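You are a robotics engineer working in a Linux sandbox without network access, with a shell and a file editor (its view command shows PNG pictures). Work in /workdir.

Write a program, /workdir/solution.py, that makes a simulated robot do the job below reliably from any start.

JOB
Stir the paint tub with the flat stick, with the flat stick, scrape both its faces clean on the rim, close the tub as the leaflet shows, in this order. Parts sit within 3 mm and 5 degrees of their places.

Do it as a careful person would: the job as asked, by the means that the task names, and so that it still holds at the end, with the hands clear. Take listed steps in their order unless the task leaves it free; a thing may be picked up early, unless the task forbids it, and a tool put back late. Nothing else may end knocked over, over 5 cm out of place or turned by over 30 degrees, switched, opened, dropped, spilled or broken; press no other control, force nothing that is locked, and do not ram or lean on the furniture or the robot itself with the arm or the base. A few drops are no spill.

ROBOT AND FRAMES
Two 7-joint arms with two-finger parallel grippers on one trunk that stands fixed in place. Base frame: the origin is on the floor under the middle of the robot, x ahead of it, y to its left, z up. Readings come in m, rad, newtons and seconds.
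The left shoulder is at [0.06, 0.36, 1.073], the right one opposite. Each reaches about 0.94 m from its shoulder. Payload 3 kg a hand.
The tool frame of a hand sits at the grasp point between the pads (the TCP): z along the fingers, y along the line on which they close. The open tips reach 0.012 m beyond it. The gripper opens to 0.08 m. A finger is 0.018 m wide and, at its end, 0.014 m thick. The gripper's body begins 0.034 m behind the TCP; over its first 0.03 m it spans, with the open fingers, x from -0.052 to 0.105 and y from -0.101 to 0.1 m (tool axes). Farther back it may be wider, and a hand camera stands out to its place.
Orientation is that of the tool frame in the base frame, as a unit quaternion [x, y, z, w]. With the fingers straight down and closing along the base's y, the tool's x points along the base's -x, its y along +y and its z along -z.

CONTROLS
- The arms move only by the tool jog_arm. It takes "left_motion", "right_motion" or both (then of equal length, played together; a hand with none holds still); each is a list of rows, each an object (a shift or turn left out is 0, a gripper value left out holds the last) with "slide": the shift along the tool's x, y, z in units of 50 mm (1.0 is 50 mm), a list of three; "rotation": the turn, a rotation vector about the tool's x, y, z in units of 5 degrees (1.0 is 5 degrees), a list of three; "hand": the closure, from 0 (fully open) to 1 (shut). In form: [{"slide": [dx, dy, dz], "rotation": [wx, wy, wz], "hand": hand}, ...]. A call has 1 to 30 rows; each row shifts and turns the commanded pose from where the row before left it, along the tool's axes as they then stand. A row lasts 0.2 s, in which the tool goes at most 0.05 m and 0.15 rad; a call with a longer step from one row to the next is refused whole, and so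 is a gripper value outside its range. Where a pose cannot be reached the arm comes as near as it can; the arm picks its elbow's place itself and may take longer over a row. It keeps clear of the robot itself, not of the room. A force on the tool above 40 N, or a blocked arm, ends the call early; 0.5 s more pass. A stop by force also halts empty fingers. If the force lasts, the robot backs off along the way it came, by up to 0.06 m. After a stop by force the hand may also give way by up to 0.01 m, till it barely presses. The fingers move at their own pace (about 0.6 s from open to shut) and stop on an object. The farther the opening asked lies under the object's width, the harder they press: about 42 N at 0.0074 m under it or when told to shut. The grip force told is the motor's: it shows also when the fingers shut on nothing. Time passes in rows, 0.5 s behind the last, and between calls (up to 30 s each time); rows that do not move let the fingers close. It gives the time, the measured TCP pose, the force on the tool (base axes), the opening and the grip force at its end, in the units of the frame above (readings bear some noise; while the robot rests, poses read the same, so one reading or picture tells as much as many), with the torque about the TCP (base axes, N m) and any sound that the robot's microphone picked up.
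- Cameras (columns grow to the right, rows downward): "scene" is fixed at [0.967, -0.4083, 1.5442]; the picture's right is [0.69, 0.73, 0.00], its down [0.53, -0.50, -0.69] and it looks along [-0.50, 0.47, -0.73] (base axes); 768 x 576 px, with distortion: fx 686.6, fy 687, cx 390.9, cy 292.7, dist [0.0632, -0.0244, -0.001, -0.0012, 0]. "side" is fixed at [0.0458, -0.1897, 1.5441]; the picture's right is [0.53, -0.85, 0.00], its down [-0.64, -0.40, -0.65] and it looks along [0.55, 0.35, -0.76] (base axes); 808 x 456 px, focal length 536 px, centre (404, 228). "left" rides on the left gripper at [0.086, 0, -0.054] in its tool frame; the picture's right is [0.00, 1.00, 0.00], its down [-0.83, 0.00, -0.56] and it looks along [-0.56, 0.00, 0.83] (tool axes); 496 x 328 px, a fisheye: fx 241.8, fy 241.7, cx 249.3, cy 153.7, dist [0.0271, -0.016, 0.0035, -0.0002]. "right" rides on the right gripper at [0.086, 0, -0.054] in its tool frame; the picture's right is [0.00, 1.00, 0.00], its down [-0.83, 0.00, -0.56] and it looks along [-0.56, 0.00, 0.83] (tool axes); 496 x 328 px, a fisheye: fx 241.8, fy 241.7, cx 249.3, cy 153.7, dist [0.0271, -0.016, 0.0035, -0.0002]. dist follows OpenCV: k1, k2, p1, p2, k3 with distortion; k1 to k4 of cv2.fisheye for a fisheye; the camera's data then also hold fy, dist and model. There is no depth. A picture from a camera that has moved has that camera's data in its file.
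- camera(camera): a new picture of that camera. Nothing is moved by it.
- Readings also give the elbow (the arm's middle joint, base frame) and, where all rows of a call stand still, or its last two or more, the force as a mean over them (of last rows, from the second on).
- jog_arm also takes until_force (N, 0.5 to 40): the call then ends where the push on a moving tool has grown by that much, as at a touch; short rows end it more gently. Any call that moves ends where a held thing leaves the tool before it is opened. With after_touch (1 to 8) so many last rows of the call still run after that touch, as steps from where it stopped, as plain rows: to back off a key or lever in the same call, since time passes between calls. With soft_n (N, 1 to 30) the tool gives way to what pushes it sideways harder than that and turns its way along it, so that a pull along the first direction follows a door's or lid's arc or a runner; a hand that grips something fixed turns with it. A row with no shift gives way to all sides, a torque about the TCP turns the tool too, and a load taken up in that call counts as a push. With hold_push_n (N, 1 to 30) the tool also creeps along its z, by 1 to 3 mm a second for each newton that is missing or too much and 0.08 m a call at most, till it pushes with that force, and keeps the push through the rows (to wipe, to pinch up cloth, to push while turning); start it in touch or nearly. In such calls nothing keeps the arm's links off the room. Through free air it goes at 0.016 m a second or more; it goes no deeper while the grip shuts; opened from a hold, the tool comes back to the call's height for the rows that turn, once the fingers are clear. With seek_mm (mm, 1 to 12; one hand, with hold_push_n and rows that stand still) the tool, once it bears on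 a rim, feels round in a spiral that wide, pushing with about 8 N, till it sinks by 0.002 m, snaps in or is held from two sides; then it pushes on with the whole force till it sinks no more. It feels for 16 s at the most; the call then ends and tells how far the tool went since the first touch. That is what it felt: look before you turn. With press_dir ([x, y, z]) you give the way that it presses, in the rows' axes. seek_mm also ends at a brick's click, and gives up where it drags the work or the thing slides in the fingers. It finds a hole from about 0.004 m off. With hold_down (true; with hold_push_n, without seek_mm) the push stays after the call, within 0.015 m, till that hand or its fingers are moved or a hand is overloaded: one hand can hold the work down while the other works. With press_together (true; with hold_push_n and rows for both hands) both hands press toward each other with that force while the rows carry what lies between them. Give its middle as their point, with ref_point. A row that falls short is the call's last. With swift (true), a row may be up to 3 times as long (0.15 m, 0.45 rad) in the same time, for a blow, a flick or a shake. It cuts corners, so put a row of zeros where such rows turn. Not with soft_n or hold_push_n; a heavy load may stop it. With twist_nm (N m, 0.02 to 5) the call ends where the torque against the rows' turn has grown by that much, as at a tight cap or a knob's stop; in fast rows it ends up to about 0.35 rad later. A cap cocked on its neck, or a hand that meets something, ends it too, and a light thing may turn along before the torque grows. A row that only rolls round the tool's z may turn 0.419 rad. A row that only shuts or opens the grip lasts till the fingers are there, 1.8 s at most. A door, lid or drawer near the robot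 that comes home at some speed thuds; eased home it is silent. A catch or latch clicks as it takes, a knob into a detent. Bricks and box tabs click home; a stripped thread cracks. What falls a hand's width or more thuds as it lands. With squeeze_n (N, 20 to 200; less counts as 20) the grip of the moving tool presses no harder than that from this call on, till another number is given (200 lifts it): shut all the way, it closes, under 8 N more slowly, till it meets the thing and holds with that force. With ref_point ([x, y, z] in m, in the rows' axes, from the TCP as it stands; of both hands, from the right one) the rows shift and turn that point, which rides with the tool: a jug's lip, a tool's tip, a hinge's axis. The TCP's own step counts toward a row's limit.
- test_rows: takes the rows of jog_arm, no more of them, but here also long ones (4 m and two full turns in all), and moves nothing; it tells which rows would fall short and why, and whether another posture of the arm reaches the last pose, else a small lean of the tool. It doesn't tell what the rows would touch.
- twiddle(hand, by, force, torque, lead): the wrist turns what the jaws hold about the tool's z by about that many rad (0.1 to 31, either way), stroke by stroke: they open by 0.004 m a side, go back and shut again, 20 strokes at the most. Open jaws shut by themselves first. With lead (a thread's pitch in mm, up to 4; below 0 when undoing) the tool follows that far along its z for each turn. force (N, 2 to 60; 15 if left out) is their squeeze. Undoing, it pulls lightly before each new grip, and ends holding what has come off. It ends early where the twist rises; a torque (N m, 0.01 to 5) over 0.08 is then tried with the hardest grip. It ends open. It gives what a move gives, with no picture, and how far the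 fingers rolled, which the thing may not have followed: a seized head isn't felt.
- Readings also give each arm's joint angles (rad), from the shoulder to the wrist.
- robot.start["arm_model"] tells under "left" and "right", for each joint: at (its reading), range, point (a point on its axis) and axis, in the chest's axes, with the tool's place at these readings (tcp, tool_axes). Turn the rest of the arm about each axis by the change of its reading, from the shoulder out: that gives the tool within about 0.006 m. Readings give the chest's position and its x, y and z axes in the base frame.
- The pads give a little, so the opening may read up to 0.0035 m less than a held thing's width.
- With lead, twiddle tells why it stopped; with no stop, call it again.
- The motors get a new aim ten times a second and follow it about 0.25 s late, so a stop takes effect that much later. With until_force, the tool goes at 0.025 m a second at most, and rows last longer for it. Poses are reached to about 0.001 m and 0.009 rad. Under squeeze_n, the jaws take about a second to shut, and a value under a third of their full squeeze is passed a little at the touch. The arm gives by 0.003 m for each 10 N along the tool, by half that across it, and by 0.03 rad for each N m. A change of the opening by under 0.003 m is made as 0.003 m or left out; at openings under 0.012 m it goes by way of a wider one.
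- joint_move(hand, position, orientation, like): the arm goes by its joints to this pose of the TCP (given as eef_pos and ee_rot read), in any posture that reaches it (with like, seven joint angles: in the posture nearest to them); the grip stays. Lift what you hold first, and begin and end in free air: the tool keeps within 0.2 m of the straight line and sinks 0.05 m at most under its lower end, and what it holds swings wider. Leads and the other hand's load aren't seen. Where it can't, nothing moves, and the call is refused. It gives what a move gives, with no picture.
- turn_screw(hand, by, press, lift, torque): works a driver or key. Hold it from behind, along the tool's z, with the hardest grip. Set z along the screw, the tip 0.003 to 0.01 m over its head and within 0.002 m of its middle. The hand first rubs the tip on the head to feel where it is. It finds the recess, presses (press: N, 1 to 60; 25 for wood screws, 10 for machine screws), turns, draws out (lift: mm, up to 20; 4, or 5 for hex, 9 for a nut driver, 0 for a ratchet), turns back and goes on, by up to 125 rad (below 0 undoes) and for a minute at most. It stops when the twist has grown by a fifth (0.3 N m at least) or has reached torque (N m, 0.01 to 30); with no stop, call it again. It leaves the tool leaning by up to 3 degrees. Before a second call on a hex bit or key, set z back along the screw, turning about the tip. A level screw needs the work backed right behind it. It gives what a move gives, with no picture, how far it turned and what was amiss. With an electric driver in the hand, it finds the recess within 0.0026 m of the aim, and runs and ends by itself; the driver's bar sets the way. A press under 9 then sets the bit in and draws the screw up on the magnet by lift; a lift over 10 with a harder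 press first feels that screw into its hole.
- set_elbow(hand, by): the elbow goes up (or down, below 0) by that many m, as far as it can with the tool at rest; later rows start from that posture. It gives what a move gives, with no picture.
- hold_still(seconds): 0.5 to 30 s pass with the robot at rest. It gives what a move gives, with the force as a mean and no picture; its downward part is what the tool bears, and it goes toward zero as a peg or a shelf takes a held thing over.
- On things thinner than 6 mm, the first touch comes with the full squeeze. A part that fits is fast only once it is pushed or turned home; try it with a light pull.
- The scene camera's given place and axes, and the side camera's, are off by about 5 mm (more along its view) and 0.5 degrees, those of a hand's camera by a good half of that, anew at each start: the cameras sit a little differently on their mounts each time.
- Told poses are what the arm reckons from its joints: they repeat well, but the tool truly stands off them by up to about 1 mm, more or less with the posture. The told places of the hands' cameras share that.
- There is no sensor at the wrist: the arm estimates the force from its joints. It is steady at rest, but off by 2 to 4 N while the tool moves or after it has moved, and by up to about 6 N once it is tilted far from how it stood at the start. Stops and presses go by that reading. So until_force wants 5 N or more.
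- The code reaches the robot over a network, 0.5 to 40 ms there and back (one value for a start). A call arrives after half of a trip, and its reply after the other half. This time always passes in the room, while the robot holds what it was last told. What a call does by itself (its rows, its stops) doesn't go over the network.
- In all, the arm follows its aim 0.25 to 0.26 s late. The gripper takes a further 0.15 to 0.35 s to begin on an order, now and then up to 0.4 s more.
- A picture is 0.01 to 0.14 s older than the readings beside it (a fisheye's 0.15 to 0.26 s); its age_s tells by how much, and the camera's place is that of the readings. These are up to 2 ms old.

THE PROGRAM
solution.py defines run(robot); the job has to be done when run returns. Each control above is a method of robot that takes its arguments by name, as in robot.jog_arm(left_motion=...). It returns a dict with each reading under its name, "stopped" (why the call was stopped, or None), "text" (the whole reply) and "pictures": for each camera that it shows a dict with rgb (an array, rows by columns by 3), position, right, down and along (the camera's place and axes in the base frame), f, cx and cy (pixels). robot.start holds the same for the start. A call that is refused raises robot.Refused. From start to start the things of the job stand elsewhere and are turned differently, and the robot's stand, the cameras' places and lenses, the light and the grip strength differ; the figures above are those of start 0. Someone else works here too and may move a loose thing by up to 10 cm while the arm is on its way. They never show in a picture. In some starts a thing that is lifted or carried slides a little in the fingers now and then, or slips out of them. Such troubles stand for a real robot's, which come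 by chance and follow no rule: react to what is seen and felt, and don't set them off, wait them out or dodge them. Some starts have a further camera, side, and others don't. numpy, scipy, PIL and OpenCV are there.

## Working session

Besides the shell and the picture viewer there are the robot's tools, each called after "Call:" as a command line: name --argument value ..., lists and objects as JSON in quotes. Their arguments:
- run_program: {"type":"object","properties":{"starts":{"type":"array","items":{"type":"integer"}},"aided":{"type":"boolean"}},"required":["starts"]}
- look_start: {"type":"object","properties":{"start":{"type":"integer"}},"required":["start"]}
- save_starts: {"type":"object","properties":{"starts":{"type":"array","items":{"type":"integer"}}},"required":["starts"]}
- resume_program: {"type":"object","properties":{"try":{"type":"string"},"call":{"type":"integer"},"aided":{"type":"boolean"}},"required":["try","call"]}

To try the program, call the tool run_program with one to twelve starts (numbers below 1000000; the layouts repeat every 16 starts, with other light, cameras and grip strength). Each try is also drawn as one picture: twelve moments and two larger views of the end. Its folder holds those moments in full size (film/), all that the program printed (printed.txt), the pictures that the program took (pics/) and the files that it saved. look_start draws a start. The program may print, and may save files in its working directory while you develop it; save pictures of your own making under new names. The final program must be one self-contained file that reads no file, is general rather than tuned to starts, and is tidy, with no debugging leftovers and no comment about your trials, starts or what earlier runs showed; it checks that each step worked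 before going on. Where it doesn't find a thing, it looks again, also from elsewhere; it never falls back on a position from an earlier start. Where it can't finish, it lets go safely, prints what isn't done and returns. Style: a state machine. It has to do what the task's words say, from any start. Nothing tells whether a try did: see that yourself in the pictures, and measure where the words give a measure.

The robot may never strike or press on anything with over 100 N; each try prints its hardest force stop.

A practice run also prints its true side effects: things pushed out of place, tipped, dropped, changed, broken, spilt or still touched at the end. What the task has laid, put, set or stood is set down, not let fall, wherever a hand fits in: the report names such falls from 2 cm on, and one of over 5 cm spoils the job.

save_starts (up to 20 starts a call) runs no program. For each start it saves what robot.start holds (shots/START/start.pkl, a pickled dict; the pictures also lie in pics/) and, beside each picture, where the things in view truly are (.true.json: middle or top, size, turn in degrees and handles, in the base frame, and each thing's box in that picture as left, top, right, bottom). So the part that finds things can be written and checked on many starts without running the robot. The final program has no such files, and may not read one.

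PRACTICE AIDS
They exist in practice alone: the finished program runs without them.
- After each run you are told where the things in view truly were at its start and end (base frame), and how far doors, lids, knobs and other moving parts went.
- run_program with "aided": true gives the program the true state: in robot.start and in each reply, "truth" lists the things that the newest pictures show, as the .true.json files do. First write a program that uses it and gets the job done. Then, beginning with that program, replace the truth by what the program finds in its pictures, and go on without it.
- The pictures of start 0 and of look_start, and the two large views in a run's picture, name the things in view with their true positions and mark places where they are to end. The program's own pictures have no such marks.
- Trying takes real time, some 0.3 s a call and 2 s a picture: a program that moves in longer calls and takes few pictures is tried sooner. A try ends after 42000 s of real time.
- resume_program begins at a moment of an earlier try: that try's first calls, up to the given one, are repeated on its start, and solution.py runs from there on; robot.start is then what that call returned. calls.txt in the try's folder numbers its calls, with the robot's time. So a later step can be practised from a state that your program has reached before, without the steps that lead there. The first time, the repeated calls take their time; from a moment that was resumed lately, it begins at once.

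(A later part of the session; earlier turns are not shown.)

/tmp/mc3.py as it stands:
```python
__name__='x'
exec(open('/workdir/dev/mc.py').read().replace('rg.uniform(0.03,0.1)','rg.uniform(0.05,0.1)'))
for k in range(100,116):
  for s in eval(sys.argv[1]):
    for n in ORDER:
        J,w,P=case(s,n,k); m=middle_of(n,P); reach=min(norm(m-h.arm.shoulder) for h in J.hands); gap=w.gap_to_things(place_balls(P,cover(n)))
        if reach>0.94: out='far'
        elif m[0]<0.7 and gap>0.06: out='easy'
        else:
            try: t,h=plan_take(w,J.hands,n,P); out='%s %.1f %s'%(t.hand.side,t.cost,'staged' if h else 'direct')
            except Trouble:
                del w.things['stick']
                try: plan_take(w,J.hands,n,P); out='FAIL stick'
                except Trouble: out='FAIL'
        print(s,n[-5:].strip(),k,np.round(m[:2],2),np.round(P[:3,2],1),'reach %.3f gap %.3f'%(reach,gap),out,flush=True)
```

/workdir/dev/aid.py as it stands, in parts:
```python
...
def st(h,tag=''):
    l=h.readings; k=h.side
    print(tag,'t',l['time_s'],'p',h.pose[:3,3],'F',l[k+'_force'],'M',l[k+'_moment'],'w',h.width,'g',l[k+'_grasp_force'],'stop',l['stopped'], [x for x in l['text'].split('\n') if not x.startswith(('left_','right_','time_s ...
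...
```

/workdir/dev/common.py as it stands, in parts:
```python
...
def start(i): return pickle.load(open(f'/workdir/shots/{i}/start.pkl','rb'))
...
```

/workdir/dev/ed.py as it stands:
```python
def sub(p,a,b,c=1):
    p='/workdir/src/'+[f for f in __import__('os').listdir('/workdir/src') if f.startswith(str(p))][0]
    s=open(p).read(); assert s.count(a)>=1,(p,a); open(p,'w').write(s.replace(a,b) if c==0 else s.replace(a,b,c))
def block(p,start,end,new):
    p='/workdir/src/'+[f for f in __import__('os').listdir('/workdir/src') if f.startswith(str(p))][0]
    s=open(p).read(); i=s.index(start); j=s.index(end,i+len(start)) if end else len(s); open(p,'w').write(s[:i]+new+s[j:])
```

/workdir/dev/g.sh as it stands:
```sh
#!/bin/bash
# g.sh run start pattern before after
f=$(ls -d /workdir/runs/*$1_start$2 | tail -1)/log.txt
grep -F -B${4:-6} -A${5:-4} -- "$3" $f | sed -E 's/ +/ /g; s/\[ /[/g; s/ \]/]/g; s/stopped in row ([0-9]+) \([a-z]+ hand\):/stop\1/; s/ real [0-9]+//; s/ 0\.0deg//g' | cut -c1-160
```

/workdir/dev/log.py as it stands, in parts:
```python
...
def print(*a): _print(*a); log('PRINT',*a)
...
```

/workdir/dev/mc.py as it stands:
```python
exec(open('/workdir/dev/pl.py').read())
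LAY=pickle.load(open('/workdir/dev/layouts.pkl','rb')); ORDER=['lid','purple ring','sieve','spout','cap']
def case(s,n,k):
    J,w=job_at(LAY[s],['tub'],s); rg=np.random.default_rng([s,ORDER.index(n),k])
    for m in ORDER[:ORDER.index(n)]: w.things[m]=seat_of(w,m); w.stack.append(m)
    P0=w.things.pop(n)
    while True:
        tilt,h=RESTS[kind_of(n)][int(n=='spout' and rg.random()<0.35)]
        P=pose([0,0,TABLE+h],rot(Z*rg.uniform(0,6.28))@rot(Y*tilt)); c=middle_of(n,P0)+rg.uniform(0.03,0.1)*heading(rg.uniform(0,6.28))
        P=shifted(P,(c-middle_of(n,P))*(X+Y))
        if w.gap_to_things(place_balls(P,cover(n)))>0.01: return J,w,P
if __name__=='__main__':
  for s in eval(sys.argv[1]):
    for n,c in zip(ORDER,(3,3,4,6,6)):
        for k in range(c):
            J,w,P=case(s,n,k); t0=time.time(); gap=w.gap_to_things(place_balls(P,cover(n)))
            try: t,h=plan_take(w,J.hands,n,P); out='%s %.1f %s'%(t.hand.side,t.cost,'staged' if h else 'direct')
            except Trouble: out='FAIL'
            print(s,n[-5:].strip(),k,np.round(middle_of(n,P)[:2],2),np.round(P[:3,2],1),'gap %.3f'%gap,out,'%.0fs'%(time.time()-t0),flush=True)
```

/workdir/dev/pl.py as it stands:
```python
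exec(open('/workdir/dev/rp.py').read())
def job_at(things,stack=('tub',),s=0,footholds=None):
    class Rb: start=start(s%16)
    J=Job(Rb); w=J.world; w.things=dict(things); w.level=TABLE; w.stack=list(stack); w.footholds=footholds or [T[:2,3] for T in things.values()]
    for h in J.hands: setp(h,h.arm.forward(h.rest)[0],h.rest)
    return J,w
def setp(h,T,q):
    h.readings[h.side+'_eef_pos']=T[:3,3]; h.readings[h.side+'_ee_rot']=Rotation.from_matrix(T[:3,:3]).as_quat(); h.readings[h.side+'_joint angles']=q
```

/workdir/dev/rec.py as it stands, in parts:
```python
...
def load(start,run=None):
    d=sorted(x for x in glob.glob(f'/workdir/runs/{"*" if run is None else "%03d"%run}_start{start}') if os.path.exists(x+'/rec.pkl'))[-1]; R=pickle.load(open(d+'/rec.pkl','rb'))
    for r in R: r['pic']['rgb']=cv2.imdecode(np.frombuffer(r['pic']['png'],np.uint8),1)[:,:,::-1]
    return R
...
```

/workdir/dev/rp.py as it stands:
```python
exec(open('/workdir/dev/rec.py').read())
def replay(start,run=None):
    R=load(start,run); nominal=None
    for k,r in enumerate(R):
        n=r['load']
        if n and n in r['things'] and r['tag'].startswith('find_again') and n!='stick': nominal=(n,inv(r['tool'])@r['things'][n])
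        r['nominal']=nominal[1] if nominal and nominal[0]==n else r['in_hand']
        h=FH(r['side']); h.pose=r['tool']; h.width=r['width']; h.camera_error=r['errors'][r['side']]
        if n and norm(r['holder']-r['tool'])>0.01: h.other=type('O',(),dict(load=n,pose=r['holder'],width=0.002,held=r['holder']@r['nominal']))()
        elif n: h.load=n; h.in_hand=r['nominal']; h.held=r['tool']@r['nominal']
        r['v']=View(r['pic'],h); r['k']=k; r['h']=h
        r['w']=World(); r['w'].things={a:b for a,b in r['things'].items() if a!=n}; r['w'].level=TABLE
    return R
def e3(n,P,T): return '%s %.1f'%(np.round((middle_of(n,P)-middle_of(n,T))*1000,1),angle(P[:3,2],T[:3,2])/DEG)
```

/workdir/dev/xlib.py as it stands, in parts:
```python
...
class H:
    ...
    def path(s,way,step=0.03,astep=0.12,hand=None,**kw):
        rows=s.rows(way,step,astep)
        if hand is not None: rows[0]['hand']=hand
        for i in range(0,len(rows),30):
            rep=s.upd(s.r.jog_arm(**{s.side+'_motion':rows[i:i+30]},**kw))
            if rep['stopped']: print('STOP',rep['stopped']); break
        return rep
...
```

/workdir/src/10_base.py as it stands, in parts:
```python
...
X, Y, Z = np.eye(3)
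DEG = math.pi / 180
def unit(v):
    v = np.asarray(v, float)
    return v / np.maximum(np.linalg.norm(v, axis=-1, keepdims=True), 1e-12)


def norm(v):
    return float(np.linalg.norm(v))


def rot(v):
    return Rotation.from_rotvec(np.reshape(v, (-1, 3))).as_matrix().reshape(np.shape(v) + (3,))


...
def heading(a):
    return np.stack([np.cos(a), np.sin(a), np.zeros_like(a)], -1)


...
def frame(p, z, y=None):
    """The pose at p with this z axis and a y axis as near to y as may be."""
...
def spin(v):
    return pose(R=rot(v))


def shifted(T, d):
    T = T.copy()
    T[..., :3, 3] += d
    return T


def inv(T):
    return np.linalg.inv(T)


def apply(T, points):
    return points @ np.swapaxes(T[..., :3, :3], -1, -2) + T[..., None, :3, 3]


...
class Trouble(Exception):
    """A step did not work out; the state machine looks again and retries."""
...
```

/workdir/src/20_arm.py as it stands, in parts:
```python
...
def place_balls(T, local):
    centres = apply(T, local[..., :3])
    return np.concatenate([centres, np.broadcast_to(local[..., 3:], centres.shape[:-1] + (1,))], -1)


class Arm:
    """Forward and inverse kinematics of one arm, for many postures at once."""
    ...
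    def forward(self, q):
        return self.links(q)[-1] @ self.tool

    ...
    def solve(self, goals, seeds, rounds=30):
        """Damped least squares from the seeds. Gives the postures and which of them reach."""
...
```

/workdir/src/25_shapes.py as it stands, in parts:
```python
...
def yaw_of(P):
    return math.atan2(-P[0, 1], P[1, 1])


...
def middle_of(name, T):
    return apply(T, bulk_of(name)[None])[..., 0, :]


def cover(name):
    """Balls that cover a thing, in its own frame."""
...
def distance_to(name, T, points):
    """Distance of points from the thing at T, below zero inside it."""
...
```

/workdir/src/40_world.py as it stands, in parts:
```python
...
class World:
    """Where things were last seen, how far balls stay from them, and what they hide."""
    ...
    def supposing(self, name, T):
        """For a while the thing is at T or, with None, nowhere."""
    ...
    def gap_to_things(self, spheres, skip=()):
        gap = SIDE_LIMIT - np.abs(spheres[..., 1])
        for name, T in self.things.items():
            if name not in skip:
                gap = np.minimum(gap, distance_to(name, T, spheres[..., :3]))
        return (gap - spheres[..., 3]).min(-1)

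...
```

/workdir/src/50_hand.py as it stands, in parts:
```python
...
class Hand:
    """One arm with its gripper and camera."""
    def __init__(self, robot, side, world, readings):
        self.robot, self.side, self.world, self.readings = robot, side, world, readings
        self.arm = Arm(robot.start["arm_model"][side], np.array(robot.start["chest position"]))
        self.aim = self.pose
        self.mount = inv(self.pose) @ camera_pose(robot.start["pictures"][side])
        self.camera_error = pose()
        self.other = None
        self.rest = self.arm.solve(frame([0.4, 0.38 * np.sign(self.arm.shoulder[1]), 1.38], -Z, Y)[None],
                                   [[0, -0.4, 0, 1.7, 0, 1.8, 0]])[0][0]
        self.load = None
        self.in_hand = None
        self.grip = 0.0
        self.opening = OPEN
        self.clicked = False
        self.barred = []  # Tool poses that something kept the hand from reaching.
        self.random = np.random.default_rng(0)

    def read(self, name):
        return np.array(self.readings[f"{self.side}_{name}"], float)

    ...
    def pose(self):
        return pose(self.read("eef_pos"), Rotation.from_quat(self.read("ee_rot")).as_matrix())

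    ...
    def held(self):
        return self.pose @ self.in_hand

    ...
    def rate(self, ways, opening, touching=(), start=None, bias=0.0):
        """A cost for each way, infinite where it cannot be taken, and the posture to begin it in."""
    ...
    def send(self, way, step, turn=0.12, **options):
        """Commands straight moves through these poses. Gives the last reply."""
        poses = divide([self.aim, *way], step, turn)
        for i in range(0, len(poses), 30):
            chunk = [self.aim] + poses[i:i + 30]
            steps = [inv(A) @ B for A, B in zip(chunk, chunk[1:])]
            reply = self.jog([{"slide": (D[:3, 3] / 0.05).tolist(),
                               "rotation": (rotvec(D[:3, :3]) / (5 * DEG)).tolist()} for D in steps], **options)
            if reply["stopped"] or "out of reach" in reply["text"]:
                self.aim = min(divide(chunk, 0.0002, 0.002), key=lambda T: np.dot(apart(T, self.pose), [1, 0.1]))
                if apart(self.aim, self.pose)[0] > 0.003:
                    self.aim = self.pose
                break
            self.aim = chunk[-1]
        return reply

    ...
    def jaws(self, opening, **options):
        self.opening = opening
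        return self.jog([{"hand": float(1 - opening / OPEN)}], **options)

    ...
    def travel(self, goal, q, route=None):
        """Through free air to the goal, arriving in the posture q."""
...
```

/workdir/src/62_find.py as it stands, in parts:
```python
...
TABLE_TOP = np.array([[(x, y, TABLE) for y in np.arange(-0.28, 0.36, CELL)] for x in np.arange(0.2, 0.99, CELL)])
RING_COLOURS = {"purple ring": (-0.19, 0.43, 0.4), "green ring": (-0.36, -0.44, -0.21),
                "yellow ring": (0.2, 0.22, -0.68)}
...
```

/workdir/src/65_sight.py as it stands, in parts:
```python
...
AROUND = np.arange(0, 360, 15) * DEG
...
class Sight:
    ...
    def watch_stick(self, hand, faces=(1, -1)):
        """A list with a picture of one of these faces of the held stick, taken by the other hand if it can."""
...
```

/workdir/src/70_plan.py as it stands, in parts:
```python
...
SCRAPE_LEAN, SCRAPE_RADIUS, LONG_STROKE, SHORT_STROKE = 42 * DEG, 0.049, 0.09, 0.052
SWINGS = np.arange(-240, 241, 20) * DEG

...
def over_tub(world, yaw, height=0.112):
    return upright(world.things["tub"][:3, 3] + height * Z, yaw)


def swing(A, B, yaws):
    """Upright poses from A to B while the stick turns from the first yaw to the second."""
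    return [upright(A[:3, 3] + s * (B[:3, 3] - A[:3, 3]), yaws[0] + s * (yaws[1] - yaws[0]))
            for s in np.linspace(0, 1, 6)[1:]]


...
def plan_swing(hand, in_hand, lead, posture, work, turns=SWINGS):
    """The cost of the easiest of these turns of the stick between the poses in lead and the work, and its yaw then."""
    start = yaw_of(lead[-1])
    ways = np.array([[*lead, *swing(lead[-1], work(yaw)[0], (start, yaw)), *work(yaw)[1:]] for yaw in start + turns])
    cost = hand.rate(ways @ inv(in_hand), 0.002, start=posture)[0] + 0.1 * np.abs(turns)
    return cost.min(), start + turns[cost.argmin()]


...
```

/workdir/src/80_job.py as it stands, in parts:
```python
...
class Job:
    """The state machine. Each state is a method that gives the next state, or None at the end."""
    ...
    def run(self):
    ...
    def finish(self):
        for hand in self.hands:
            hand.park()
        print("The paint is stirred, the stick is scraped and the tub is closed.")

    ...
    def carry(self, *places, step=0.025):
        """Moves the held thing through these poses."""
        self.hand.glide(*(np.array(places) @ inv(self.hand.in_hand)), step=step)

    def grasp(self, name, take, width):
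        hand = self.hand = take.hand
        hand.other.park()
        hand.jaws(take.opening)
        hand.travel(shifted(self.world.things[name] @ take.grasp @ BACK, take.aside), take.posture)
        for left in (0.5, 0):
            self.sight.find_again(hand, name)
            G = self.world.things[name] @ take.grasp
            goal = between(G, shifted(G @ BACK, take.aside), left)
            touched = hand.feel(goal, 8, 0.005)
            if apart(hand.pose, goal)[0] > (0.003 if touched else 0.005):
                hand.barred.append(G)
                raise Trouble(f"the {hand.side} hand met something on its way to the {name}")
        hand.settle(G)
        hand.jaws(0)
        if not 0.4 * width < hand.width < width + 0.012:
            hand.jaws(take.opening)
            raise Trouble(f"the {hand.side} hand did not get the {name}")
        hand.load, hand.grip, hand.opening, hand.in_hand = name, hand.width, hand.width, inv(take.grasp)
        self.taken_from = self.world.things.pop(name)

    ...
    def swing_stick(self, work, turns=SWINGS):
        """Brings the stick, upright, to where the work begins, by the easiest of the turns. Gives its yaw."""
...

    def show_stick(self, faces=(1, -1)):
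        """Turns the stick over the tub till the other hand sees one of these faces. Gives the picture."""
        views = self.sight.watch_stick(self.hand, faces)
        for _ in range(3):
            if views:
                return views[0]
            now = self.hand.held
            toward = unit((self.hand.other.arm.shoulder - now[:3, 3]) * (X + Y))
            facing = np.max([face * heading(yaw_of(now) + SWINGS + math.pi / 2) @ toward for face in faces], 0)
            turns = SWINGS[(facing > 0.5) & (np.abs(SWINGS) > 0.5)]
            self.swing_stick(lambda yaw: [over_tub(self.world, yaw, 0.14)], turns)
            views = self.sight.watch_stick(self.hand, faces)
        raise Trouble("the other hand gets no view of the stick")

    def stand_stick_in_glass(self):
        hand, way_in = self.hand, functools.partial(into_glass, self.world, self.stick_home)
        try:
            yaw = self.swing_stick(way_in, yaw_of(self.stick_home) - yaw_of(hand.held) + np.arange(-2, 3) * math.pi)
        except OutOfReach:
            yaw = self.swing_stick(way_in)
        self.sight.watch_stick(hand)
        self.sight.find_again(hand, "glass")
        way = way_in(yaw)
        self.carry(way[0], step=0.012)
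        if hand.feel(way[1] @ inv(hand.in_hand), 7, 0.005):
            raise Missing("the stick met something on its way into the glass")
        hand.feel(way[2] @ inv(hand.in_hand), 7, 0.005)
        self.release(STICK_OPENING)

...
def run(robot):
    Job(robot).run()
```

```bash
cd /workdir && pkill -f mc3.py; head -30 dev/common.py; cat > dev/kin.py <<'E'
exec(open('/workdir/dev/pl.py').read())
LAY=pickle.load(open('/workdir/dev/layouts.pkl','rb'))
class Fake:
    class Refused(Exception): pass
    def __init__(s,st):
        s.start=st; s.arms={k:Arm(st['arm_model'][k],np.array(st['chest position'])) for k in('left','right')}
        s.q={k:np.array(st[k+'_joint angles']) for k in s.arms}; s.aim={k:pose(st[k+'_eef_pos'],Rotation.from_quat(st[k+'_ee_rot']).as_matrix()) for k in s.arms}
        s.w={k:0.08 for k in s.arms}; s.want=0; s.calls=0
    def rep(s,text=''):
        s.calls+=1; r=dict(stopped=None,text=text,time_s=0)
        for k in s.arms:
            T=s.arms[k].forward(s.q[k])[0]
            r.update({k+'_eef_pos':T[:3,3],k+'_ee_rot':Rotation.from_matrix(T[:3,:3]).as_quat(),k+'_joint angles':s.q[k],k+'_width':s.w[k],k+'_force':np.zeros(3)})
        return r
    def hold_still(s,seconds): return s.rep()
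    def joint_move(s,hand,position,orientation,like):
        T=pose(position,Rotation.from_quat(orientation).as_matrix()); q,ok=s.arms[hand].solve(T[None],[like])
        if not ok[0]: raise s.Refused('no')
        s.q[hand]=q[0]; s.aim[hand]=T; return s.rep()
    def jog_arm(s,left_motion=None,right_motion=None,**o):
        k='left' if left_motion else 'right'
        for row in left_motion or right_motion:
            if 'hand' in row: s.w[k]=max(0.08*(1-row['hand']),s.want if row['hand']==1 else 0)
            s.aim[k]=s.aim[k]@pose(0.05*np.array(row.get('slide',[0,0,0])),rot(5*DEG*np.array(row.get('rotation',[0,0,0.]))))
            q,ok=s.arms[k].solve(s.aim[k][None],[s.q[k]],12); s.q[k]=q[0]
            if not ok[0]: s.aim[k]=s.arms[k].forward(q)[0]; return s.rep('out of reach')
        return s.rep()
TRUTH={}; JOB=[]; VERB=[0]
class V:
    def __init__(s,h): s.hand=h; s.eye=(h.pose@h.mount)[:3,3]
Hand.look=lambda h:V(h)
def search(w,v,n,*a): return TRUTH[n],1.0
def fit(w,v,n,g,*a,**k): return (JOB[0].hand.held if JOB[0].hand.load==n else TRUTH[n]),1.0
def refine(w,v,poses,*a,**k): return poses
def match(w,v,n,P,*a): return np.ones(len(P))
def ring_in_leaflet(*a): return 'purple ring'
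def open_end_first(w,v,P): return P
def pale_share(*a): return 0
def wet_share(*a): return 0
_g,_r,_t=Job.grasp,Job.release,Job.take_part
def g(J,n,t,width):
    J.hands[0].robot.want=width; J.notes.append('%s:%s%.1f%s'%(n[-5:].strip(),t.hand.side[0],t.cost,'s' if J.handy else '')); _g(J,n,t,width)
def r(J,o):
    n=J.hand.load; TRUTH[n]=J.hand.held; _r(J,o)
def low(J,seat): J.carry(seat); J.hand.clicked=True; return True
Job.grasp,Job.release,Job.lower,Job.press=g,r,low,lambda J:None
def jiggle(L,rg,mm_=1.0,deg=1.0):
    return {n:pose(T[:3,3]+(X+Y)*rg.normal(0,mm_/1000,3),rot(Z*rg.normal(0,deg*DEG))@T[:3,:3]) for n,T in L.items()}
def rehearse(L,s=0,stick_only=False):
    TRUTH.clear(); TRUTH.update(L); J=Job(Fake(start(s%16))); JOB[:]=[J]; J.notes=[]
    globals()['print']=lambda *a,**k: J.notes.append('['+' '.join(a)[:70]+']') if not a[0].startswith('The paint') else J.notes.append('OK')
    if stick_only: J.take_part=J.finish
    t0=time.time()
    try: J.run()
    finally: del globals()['print']
    return J,' '.join(J.notes)+' %.0fs'%(time.time()-t0)
if __name__=='__main__':
    for s in eval(sys.argv[1]):
        J,txt=rehearse(jiggle(LAY[s%16],np.random.default_rng(s)),s,len(sys.argv)>2); print(s,txt,flush=True)
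E
timeout 500 python3 dev/kin.py "[13,29,45]" x
```

```text
import sys,pickle,glob,json,os,time
for f in sorted(glob.glob('/workdir/src/[0-9]*.py')): exec(compile(open(f).read(),f,'exec'))
def start(i): return pickle.load(open(f'/workdir/shots/{i}/start.pkl','rb'))
def true(i):
    d={}
    for f in glob.glob(f'/workdir/shots/{i}/pics/*.true.json'):
        for t in json.load(open(f))['things']: d[t['name']]=t
    return d
def loadpic(f):
    j=json.load(open(f[:-4]+'.json')); j['rgb']=cv2.imread(f)[:,:,::-1]; return j
def bgr(v): return np.ascontiguousarray(np.clip(v.rgb[:,:,::-1],0,255)).astype(np.uint8)
np.set_printoptions(precision=4,suppress=True,linewidth=200)
def levelled(P):
    """The same pose of a round thing, turned about its axis so that its y axis is level."""
    return frame(P[:3, 3], P[:3, 2], np.cross(Z, P[:3, 2]) if abs(P[2, 2]) < 0.97 else Y)


13 stick:l0.1 [Trying again: the stick cannot be worked from this grasp.] [Trying again: the stick cannot be worked from this grasp.] [Trying again: the stick cannot be worked from this grasp.] [Trying again: the stick cannot be worked from this grasp.] [Trying again: the stick cannot be worked from this grasp.] [Trying again: the stick cannot be worked from this grasp.] [Trying again: the stick cannot be worked from this grasp.] [Trying again: the stick cannot be worked from this grasp.] [Not done: scrape the stick, put the stick back, fit the lid, fit the p] 25s
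29 stick:l0.1 [Trying again: the stick cannot be worked from this grasp.] [Trying again: the stick cannot be worked from this grasp.] [Trying again: the stick cannot be worked from this grasp.] [Trying again: the stick cannot be worked from this grasp.] [Trying again: the stick cannot be worked from this grasp.] [Trying again: the stick cannot be worked from this grasp.] [Trying again: the stick cannot be worked from this grasp.] [Trying again: the stick cannot be worked from this grasp.] [Not done: scrape the stick, put the stick back, fit the lid, fit the p] 24s
45 stick:l0.3 [Trying again: the stick cannot be worked from this grasp.] [Trying again: the stick cannot be worked from this grasp.] [Trying again: the stick cannot be worked from this grasp.] [Trying again: the stick cannot be worked from this grasp.] [Trying again: the stick cannot be worked from this grasp.] [Trying again: the stick cannot be worked from this grasp.] [Trying again: the stick cannot be worked from this grasp.] [Trying again: the stick cannot be worked from this grasp.] [Not done: scrape the stick, put the stick back, fit the lid, fit the p] 26s
```

```bash
cd /workdir && cat > /tmp/k1.py <<'E'
__name__='x'
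exec(open('/workdir/dev/kin.py').read())
Job.check_stick=lambda J:None
for s in (13,2,10):
  J,txt=rehearse(LAY[s],s,True); h=J.hand; w=J.world; now=h.held
  print(s,txt,'yaw',yaw_of(now)/DEG,h.joints, 'lean',math.atan2(inv(h.in_hand)[2,0],-inv(h.in_hand)[2,2])/DEG)
  for H in (0.112,0.14,0.2,0.26):
    print(H,[ (round(t/DEG), round(plan_swing(h,h.in_hand,[now],h.joints,lambda yaw:[over_tub(w,yaw,H)],np.array([t]))[0],1)) for t in SWINGS if np.isfinite(plan_swing(h,h.in_hand,[now],h.joints,lambda yaw:[over_tub(w,yaw,H)],np.array([t]))[0])])
  target=apply(h.held,0.07*Z[None])[0]; o=h.other; ok=[]
  with w.supposing('stick',h.held):
    for a in AROUND:
        eye=target+0.27*heading(a)+0.11*Z
        cams=np.array([frame(eye,target-eye,-Z+0.01*X)@spin(Z*r*DEG) for r in (150,180,210)])
        c=o.rate((cams@inv(o.mount))[:,None],0.08)[0].min()
        if np.isfinite(c): ok.append((round(a/DEG),round(float(c),1)))
  print('views',ok)
E
python3 /tmp/k1.py | sed 's/np.float64//g'
```

```text
13 stick:l0.2 3s yaw -32.99413090354974 [ 0.437   0.2746  0.0112  1.8924  0.0459  0.7152 -0.159 ] lean -14.999999999999998
0.112 [(-200, (0.6)), (-180, (0.3)), (-160, (0.3)), (-140, (0.2)), (-120, (0.2)), (-100, (0.2)), (-80, (0.1)), (-60, (0.1)), (-40, (0.1)), (-20, (0.0)), (0, (0.0)), (20, (0.0)), (40, (0.1)), (60, (0.1)), (80, (0.1)), (100, (0.2)), (120, (2.3))]
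0.14 [(-200, (0.6)), (-180, (0.3)), (-160, (0.3)), (-140, (0.2)), (-120, (0.2)), (-100, (0.2)), (-80, (0.1)), (-60, (0.1)), (-40, (0.1)), (-20, (0.0)), (0, (0.0)), (20, (0.0)), (40, (0.1)), (60, (0.1)), (80, (0.1)), (100, (0.2)), (120, (2.2))]
0.2 [(-200, (0.8)), (-180, (0.3)), (-160, (0.3)), (-140, (0.2)), (-120, (0.2)), (-100, (0.2)), (-80, (0.1)), (-60, (0.1)), (-40, (0.1)), (-20, (0.0)), (0, (0.0)), (20, (0.0)), (40, (0.1)), (60, (0.1)), (80, (0.1)), (100, (0.2)), (120, (1.9))]
0.26 [(-200, (1.2)), (-180, (1.2)), (-160, (0.9)), (-140, (0.2)), (-120, (0.2)), (-100, (0.2)), (-80, (0.1)), (-60, (0.1)), (-40, (0.1)), (-20, (0.0)), (0, (0.0)), (20, (0.0)), (40, (0.1)), (60, (0.1)), (80, (0.1)), (100, (0.2)), (120, (1.6))]
views [(195, 0.6), (210, 0.1), (225, 0.0), (240, 0.0), (255, 0.0), (270, 0.0), (285, 0.0), (300, 0.0), (315, 0.1)]
2 stick:l0.3 7s yaw -42.98429816751465 [ 0.4643  0.2791 -0.0262  1.8822  0.1289  0.7348 -0.3953] lean -15.000000000000009
0.112 [(-200, (2.5)), (-180, (0.3)), (-160, (0.3)), (-140, (0.2)), (-120, (0.2)), (-100, (0.2)), (-80, (0.1)), (-60, (0.1)), (-40, (0.1)), (-20, (0.0)), (0, (0.0)), (20, (0.0)), (40, (0.1)), (60, (0.1)), (80, (0.1)), (100, (0.2)), (120, (0.4))]
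0.14 [(-200, (2.7)), (-180, (0.3)), (-160, (0.3)), (-140, (0.2)), (-120, (0.2)), (-100, (0.2)), (-80, (0.1)), (-60, (0.1)), (-40, (0.1)), (-20, (0.0)), (0, (0.0)), (20, (0.0)), (40, (0.1)), (60, (0.1)), (80, (0.1)), (100, (0.2)), (120, (0.4))]
0.2 [(-180, (0.3)), (-160, (0.3)), (-140, (0.2)), (-120, (0.2)), (-100, (0.2)), (-80, (0.1)), (-60, (0.1)), (-40, (0.1)), (-20, (0.0)), (0, (0.0)), (20, (0.0)), (40, (0.1)), (60, (0.1)), (80, (0.1)), (100, (0.2)), (120, (0.3))]
0.26 [(-180, (0.8)), (-160, (1.3)), (-140, (0.4)), (-120, (0.2)), (-100, (0.2)), (-80, (0.1)), (-60, (0.1)), (-40, (0.1)), (-20, (0.0)), (0, (0.0)), (20, (0.0)), (40, (0.1)), (60, (0.1)), (80, (0.1)), (100, (0.2)), (120, (0.2))]
views [(180, 2.4), (195, 0.1), (210, 0.0), (225, 0.0), (240, 0.0), (255, 0.0), (270, 0.0), (285, 0.0), (300, 0.0), (315, 0.1)]
10 stick:l0.1 4s yaw -36.99674179302063 [ 0.3938  0.1336  0.1398  2.0099 -0.0219  0.9995 -0.1014] lean 9.641706950510021e-20
0.112 [(-200, (2.0)), (-180, (0.3)), (-160, (0.3)), (-140, (0.2)), (-120, (0.2)), (-100, (0.2)), (-80, (0.1)), (-60, (0.1)), (-40, (0.1)), (-20, (0.0)), (0, (0.0)), (20, (0.0)), (40, (0.1)), (60, (0.1)), (80, (0.1)), (100, (0.2)), (120, (1.6))]
0.14 [(-200, (2.1)), (-180, (0.3)), (-160, (0.3)), (-140, (0.2)), (-120, (0.2)), (-100, (0.2)), (-80, (0.1)), (-60, (0.1)), (-40, (0.1)), (-20, (0.0)), (0, (0.0)), (20, (0.0)), (40, (0.1)), (60, (0.1)), (80, (0.1)), (100, (0.2)), (120, (1.6))]
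0.2 [(-200, (2.4)), (-180, (0.3)), (-160, (0.3)), (-140, (0.2)), (-120, (0.2)), (-100, (0.2)), (-80, (0.1)), (-60, (0.1)), (-40, (0.1)), (-20, (0.0)), (0, (0.0)), (20, (0.0)), (40, (0.1)), (60, (0.1)), (80, (0.1)), (100, (0.2)), (120, (1.6))]
0.26 [(-200, (2.4)), (-180, (0.3)), (-160, (0.3)), (-140, (0.2)), (-120, (0.2)), (-100, (0.2)), (-80, (0.1)), (-60, (0.1)), (-40, (0.1)), (-20, (0.0)), (0, (0.0)), (20, (0.0)), (40, (0.1)), (60, (0.1)), (80, (0.1)), (100, (0.2)), (120, (1.6))]
views [(180, 1.0), (195, 0.0), (210, 0.0), (225, 0.0), (240, 0.0), (255, 0.0), (270, 0.0), (285, 0.0), (300, 0.0), (315, 0.0), (330, 0.1)]
```

```bash
cd /workdir && cat > /tmp/k2.py <<'E'
__name__='x'
exec(open('/workdir/dev/kin.py').read())
import builtins
_ps=plan_swing
def plan_swing(h,ih,lead,q,work,turns=SWINGS):
    r=_ps(h,ih,lead,q,work,turns)
    if h.load: builtins.print('from %.0f to %.0f cost %.2f'%(yaw_of(lead[-1])/DEG,r[1]/DEG,r[0]),np.round(q,2),np.round(turns/DEG) if len(turns)<20 else '')
    return r
TRIES_A_STEP=2
J,txt=rehearse(jiggle(LAY[13],np.random.default_rng(13)),13,True); print(txt)
E
python3 /tmp/k2.py | sed 's/np.float64//g'
```

```text
from -33 to -33 cost 0.00 [ 0.3   0.72 -0.03  1.18  0.11  0.99 -0.34] 
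from -33 to -33 cost 0.01 [ 0.4   0.28  0.05  1.89  0.03  0.72 -0.15] 
from -33 to -33 cost 0.00 [ 0.4   0.28  0.05  1.89  0.03  0.72 -0.15] 
from -33 to -33 cost 0.01 [ 0.42  0.28  0.03  1.89  0.04  0.72 -0.16] 
from -33 to -13 cost 0.03 [ 0.42  0.28  0.02  1.89  0.04  0.72 -0.16] 
from -13 to -33 cost 0.05 [ 0.51  0.28 -0.05  1.88 -0.07  0.72  0.28] 
from -33 to -33 cost 0.03 [ 0.42  0.28  0.03  1.89  0.04  0.72 -0.15] 
from -33 to 67 cost 0.17 [ 0.44  0.28  0.01  1.89  0.05  0.72 -0.16] [-240. -220. -200. -180. -160.  100.  120.  140.  160.  180.  200.]
from 67 to 107 cost inf [ 0.75  0.41 -0.28  1.56 -0.16  1.21  1.72] [ 40.  60.  80. 100.]
from 67 to 107 cost inf [ 0.75  0.41 -0.28  1.56 -0.16  1.21  1.72] [ 40.  60.  80. 100.]
from 67 to -33 cost 0.17 [ 0.75  0.41 -0.28  1.56 -0.16  1.21  1.72] [-460. -280. -100.   80.  260.]
stick:l0.1 [Trying again: the stick cannot be worked from this grasp.] [Trying again: the stick cannot be worked from this grasp.] [Not done: scrape the stick, put the stick back, fit the lid, fit the p] 8s
```

```bash
cd /workdir && python3 - <<'E'
exec(open('/workdir/dev/ed.py').read())
block(80,"    def show_stick(","    def stand_stick_in_glass",'''    def show_stick(self, faces=(1, -1)):
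        """Turns the stick over the tub till the other hand sees one of these faces. Gives the picture."""
        hand, asides = self.hand, [0, 30, -30, 60, -60]
        while not (views := self.sight.watch_stick(hand, faces)):
            if not asides:
                raise Trouble("the other hand gets no view of the stick")
            toward = rot(Z * asides.pop(0) * DEG) @ unit((hand.other.pose - hand.held)[:3, 3] * (X + Y))
            facing = np.max([face * heading(yaw_of(hand.held) + SWINGS + math.pi / 2) @ toward for face in faces], 0)
            with contextlib.suppress(OutOfReach):
                self.swing_stick(lambda yaw: [over_tub(self.world, yaw, 0.14)], SWINGS[facing > 0.95])
        return views[0]

''')
sub(70,"SWINGS = np.arange(-240, 241, 20) * DEG","SWINGS = np.arange(-320, 321, 20) * DEG")
sub(70,'''    ways = np.array([[*lead, *swing(lead[-1], work(yaw)[0], (start, yaw)), *work(yaw)[1:]] for yaw in start + turns])
''','''    ways = np.array([[*lead[1:], *swing(lead[-1], work(yaw)[0], (start, yaw)), *work(yaw)[1:]]
                     for yaw in start + turns])
''')
sub(70,"for s in np.linspace(0, 1, 6)[1:]]","for s in np.linspace(0, 1, 9)[1:]]")
E
(timeout 570 python3 dev/kin.py "range(0,48,2)" > /tmp/a.txt 2>&1 & timeout 570 python3 dev/kin.py "range(1,48,2)" > /tmp/b.txt 2>&1; wait); sort -n /tmp/a.txt /tmp/b.txt | cut -c1-330
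```

```text
0 stick:l0.1 lid:r0.0 ring:l0.0 sieve:l0.0 spout:r0.7 cap:l2.1 OK 17s
1 stick:l0.1 lid:l0.0 ring:r0.0 sieve:r0.0 spout:r0.6 cap:l2.2 OK 16s
2 stick:l0.3 lid:r0.0 ring:r0.0 sieve:r0.0 spout:r2.9s spout:l0.7 cap:r2.2s cap:l0.7 OK 31s
3 stick:l0.2 lid:r0.0 ring:l0.0 sieve:l0.4 spout:r2.2s spout:l0.7 cap:r2.2s cap:l0.7 OK 37s
4 stick:l0.3 lid:r0.0 ring:l0.0 sieve:r0.1 spout:r1.2 cap:l0.7 OK 30s
5 stick:l0.1 lid:l0.0 ring:l0.0 sieve:l0.2 spout:r1.9 cap:l2.8s cap:l0.7 OK 24s
6 stick:l0.2 lid:l0.0 ring:l0.0 sieve:r0.0 spout:r2.2s spout:l0.7 cap:l3.3s cap:l0.7 OK 37s
7 stick:l0.1 lid:r0.0 ring:r0.0 sieve:l0.0 spout:l2.9s spout:l0.6 cap:l0.7 OK 23s
8 stick:l0.1 lid:r0.0 ring:r0.0 sieve:l0.0 spout:l5.3s spout:r0.6 cap:l2.2 OK 27s
9 stick:l0.3 lid:l0.0 ring:r0.1 sieve:r0.0 spout:r1.8 cap:l2.3s cap:r1.0 OK 22s
10 stick:l0.1 lid:l0.0 ring:r0.0 sieve:r0.3 spout:r2.2s spout:l0.7 cap:l2.2s cap:l0.7 OK 30s
11 stick:l0.2 lid:l0.0 ring:r0.0 sieve:l1.4 spout:l2.9s spout:r0.9 cap:r5.4s cap:r0.7 OK 28s
12 stick:l0.1 lid:l0.0 ring:l0.0 sieve:l0.2 spout:l2.2s spout:l0.7 cap:r2.3 OK 26s
13 stick:l0.1 lid:l0.0 ring:r0.1 sieve:r0.0 spout:r2.9s spout:l1.1 cap:l3.9s cap:l0.7 OK 26s
14 stick:l0.1 lid:r0.0 ring:r0.2 sieve:r0.0 spout:r1.3 cap:l0.7 OK 25s
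15 stick:l0.5 lid:r0.0 ring:r0.0 sieve:l0.1 spout:r3.1s spout:l0.7 cap:r2.0 OK 29s
16 stick:l0.1 lid:r0.0 ring:l0.0 sieve:l0.0 spout:r0.7 cap:l2.1 OK 17s
17 stick:l0.1 lid:l0.0 ring:r0.0 sieve:r0.0 spout:r0.6 cap:l2.3 OK 16s
18 stick:l0.3 lid:r0.0 ring:r0.0 sieve:r0.0 spout:r2.8s spout:l0.7 cap:r2.3s cap:l0.7 OK 34s
19 stick:l0.2 lid:r0.0 ring:l0.0 sieve:l0.4 spout:r2.2s spout:l0.7 cap:r2.2s cap:l0.7 OK 35s
20 stick:l0.2 lid:r0.0 ring:r0.0 sieve:r0.1 spout:r1.2 cap:l0.7 OK 29s
21 stick:l0.1 lid:l0.0 ring:l0.0 sieve:l0.2 spout:r1.9 cap:l3.1s cap:l0.7 OK 23s
22 stick:l0.2 lid:r0.0 ring:l0.0 sieve:r0.0 spout:r2.2s spout:l0.7 cap:l3.4s cap:l0.7 OK 39s
23 stick:l0.1 lid:r0.0 ring:l0.0 sieve:r0.1 spout:l3.1s spout:l0.8 cap:l0.7 OK 23s
24 stick:l0.2 lid:r0.0 ring:r0.0 sieve:l0.0 spout:l5.3s [Trying again: no clear way for the left arm.] spout:l5.3s spout:r0.6 cap:l2.4 OK 35s
25 stick:l0.1 lid:l0.0 ring:l0.1 sieve:r0.0 spout:r1.8 cap:l2.3s cap:r0.6 OK 24s
26 stick:l0.0 lid:l0.0 ring:r0.0 sieve:r0.4 spout:r2.2s spout:l0.7 cap:l2.2s cap:l0.7 OK 30s
27 stick:l0.2 lid:l0.0 ring:r0.0 sieve:l1.1 spout:l2.8s spout:r0.7 cap:l5.4s cap:l0.7 OK 29s
28 stick:l0.1 lid:l0.0 ring:l0.0 sieve:l0.2 spout:l2.2s spout:l0.7 cap:r2.3 OK 25s
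29 stick:l0.1 lid:l0.0 ring:r0.1 sieve:r0.0 spout:r2.9s spout:l1.1 cap:l3.8s cap:l0.7 OK 29s
30 stick:l0.1 lid:r0.0 ring:r0.3 sieve:r0.0 spout:r1.2 cap:l0.7 OK 21s
31 stick:l0.4 lid:r0.0 ring:r0.0 sieve:l0.2 spout:r3.1s spout:l1.2 cap:r2.3 OK 28s
32 stick:l0.1 lid:r0.0 ring:l0.0 sieve:l0.0 spout:r0.9 cap:l2.0 OK 17s
33 stick:l0.1 lid:l0.0 ring:r0.0 sieve:r0.0 spout:r0.6 cap:l2.0 OK 16s
34 stick:l0.3 lid:r0.0 ring:r0.0 sieve:r0.0 spout:r2.9s spout:l0.7 cap:r2.2s cap:l0.7 OK 33s
35 stick:l0.2 lid:r0.0 ring:r0.0 sieve:l0.5 spout:l2.2s spout:r0.7 cap:r2.2s cap:l1.0 OK 39s
36 stick:l0.1 lid:r0.0 ring:l0.0 sieve:r0.1 spout:r1.2 cap:l0.7 OK 29s
37 stick:l0.1 lid:l0.0 ring:l0.0 sieve:l0.2 spout:r1.9 cap:r3.1s cap:l0.7 OK 22s
39 stick:l0.1 lid:r0.0 ring:r0.0 sieve:l0.1 spout:l3.0 cap:l0.7 OK 21s
41 stick:l0.3 lid:l0.0 ring:l0.1 sieve:r0.0 spout:r1.8 cap:l2.3s cap:l1.5 OK 24s
```

```bash
cd /workdir && python3 - <<'E'
exec(open('/workdir/dev/ed.py').read())
sub(80,"                hand.barred.append(G)\n","")
sub(80,'''        hand.jaws(take.opening)
        hand.travel(shifted(self.world''','''        hand.jaws(take.opening)
        hand.unmet.append(self.world.things[name] @ take.grasp)
        hand.travel(shifted(self.world''')
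sub(80,'''        hand.load, hand.grip, hand.opening, hand.in_hand = name''','''        hand.unmet.pop()
        hand.load, hand.grip, hand.opening, hand.in_hand = name''')
sub(50,"self.barred = []  # Tool poses that something kept the hand from reaching.","self.unmet = []  # Tool poses of grasps that were begun and have not come off.")
sub(50,"self.barred","self.unmet",0)
E
cat > /tmp/disp2.py <<'E'
exec(open('/workdir/dev/pl.py').read())
for d in sorted(glob.glob('/workdir/runs/0*')):
    run=int(os.path.basename(d)[:3])
    if run<20 or 29<=run<=35 or not os.path.exists(d+'/rec.pkl'): continue
    R=pickle.load(open(d+'/rec.pkl','rb')); first={}; held=set(); out=[]
    for r in R:
        if r.get('load'): held.add(r['load'])
        for n,T in r.get('things',{}).items():
            if n in held or n in('glass','stick'): continue
            if n not in first: first[n]=T
            elif norm((middle_of(n,T)-middle_of(n,first[n]))[:2])>0.02:
                w=World(); w.things={k:v for k,v in r['things'].items() if k!=n}; B=place_balls(T,cover(n))
                near=min(w.things,key=lambda k:(distance_to(k,w.things[k],B[:,:3])-B[:,3]).min())
                print(os.path.basename(d),n,middle_of(n,first[n])[:2],'->',middle_of(n,T)[:2],'d %.3f'%norm(middle_of(n,T)-middle_of(n,first[n])),'gap %.3f'%w.gap_to_things(B),near,'axis',np.round(first[n][:3,2],1),np.round(T[:3,2],1)); first[n]=T
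E
python3 /tmp/disp2.py; dev/g.sh 37 92 "Trying" 6 14 | cut -c1-160
```

```text
020_start50 spout [0.5073 0.0791] -> [0.4562 0.0073] d 0.088 gap 0.052 green ring axis [0.5 0.9 0. ] [-0.9  0.5  0. ]
023_start48 cap [ 0.7094 -0.0845] -> [ 0.6631 -0.0974] d 0.048 gap 0.041 tub axis [-0.1 -1.   0. ] [ 0.9 -0.5  0. ]
027_start68 cap [ 0.5758 -0.0627] -> [ 0.67   -0.0665] d 0.094 gap 0.112 tub axis [-1. -0.  0.] [-1.  -0.2  0. ]
027_start69 spout [ 0.8215 -0.0419] -> [0.8582 0.0183] d 0.070 gap 0.183 glass axis [-0.5 -0.8  0. ] [ 0.8  0.1 -0.5]
027_start72 purple ring [0.5627 0.223 ] -> [0.5414 0.1664] d 0.060 gap 0.030 tub axis [0. 0. 1.] [0. 0. 1.]
028_start74 lid [ 0.5473 -0.0821] -> [ 0.5956 -0.0672] d 0.051 gap 0.016 tub axis [0. 0. 1.] [0. 0. 1.]
028_start78 lid [ 0.4288 -0.0981] -> [ 0.4559 -0.008 ] d 0.094 gap 0.015 green ring axis [0. 0. 1.] [0. 0. 1.]
036_start83 sieve [0.8076 0.065 ] -> [0.8304 0.1259] d 0.065 gap 0.158 glass axis [0. 0. 1.] [0. 0. 1.]
036_start86 lid [ 0.5631 -0.1223] -> [ 0.4757 -0.1026] d 0.090 gap 0.027 tub axis [0. 0. 1.] [0. 0. 1.]
036_start87 cap [ 0.5748 -0.0416] -> [0.6465 0.0071] d 0.087 gap 0.025 glass axis [0.9 0.5 0. ] [0.9 0.4 0. ]
037_start92 purple ring [0.4014 0.1492] -> [0.4557 0.1588] d 0.055 gap 0.025 glass axis [0. 0. 1.] [0. 0. 1.]
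 fit #48-53 stick 0.73 [0.5315 0.1201 0.7527] 
> take_part ['purple ring'] t 453.1
 fit #54-55 purple ring 0.81 [0.4023 0.149 0.74] 
 take left cost 0.05 lean 0 skew 0 roll 0 
 settle #56 purple ring 0.80 moved [0.2 0.1 0.] 
 settle #57 purple ring 0.06 moved [-1.5 -0.5 0.] 
PRINT Trying again: the purple ring is not seen where it was.
> recover ['purple ring'] t 476.4
> review ['purple ring'] t 482.6
 fit #58-60 tub 0.51 [0.5096 0.0189 0.746] 
 fit #58-60 glass 0.33 [0.5256 0.1384 0.74] 
 fit #58-63 glass 0.28 [0.5255 0.1385 0.74] 
 fit #58-63 glass 0.29 [0.526 0.1387 0.74] 
 fit #58-63 purple ring 0.67 [0.4557 0.1588 0.74] 
 fit #58-69 glass 0.40 [0.5305 0.1383 0.74] 
> take_part ['purple ring'] t 531.5
 fit #70-71 purple ring 0.78 [0.4563 0.1586 0.74] 
 take left cost 1.41 lean -10 skew 0 roll 0 
 settle #72 purple ring 0.80 moved [-0.2 -0.3 0.] 
 settle #73 purple ring 0.82 moved [0.4 -0. 0.] 
 width 0.0465 grip 27.2
```

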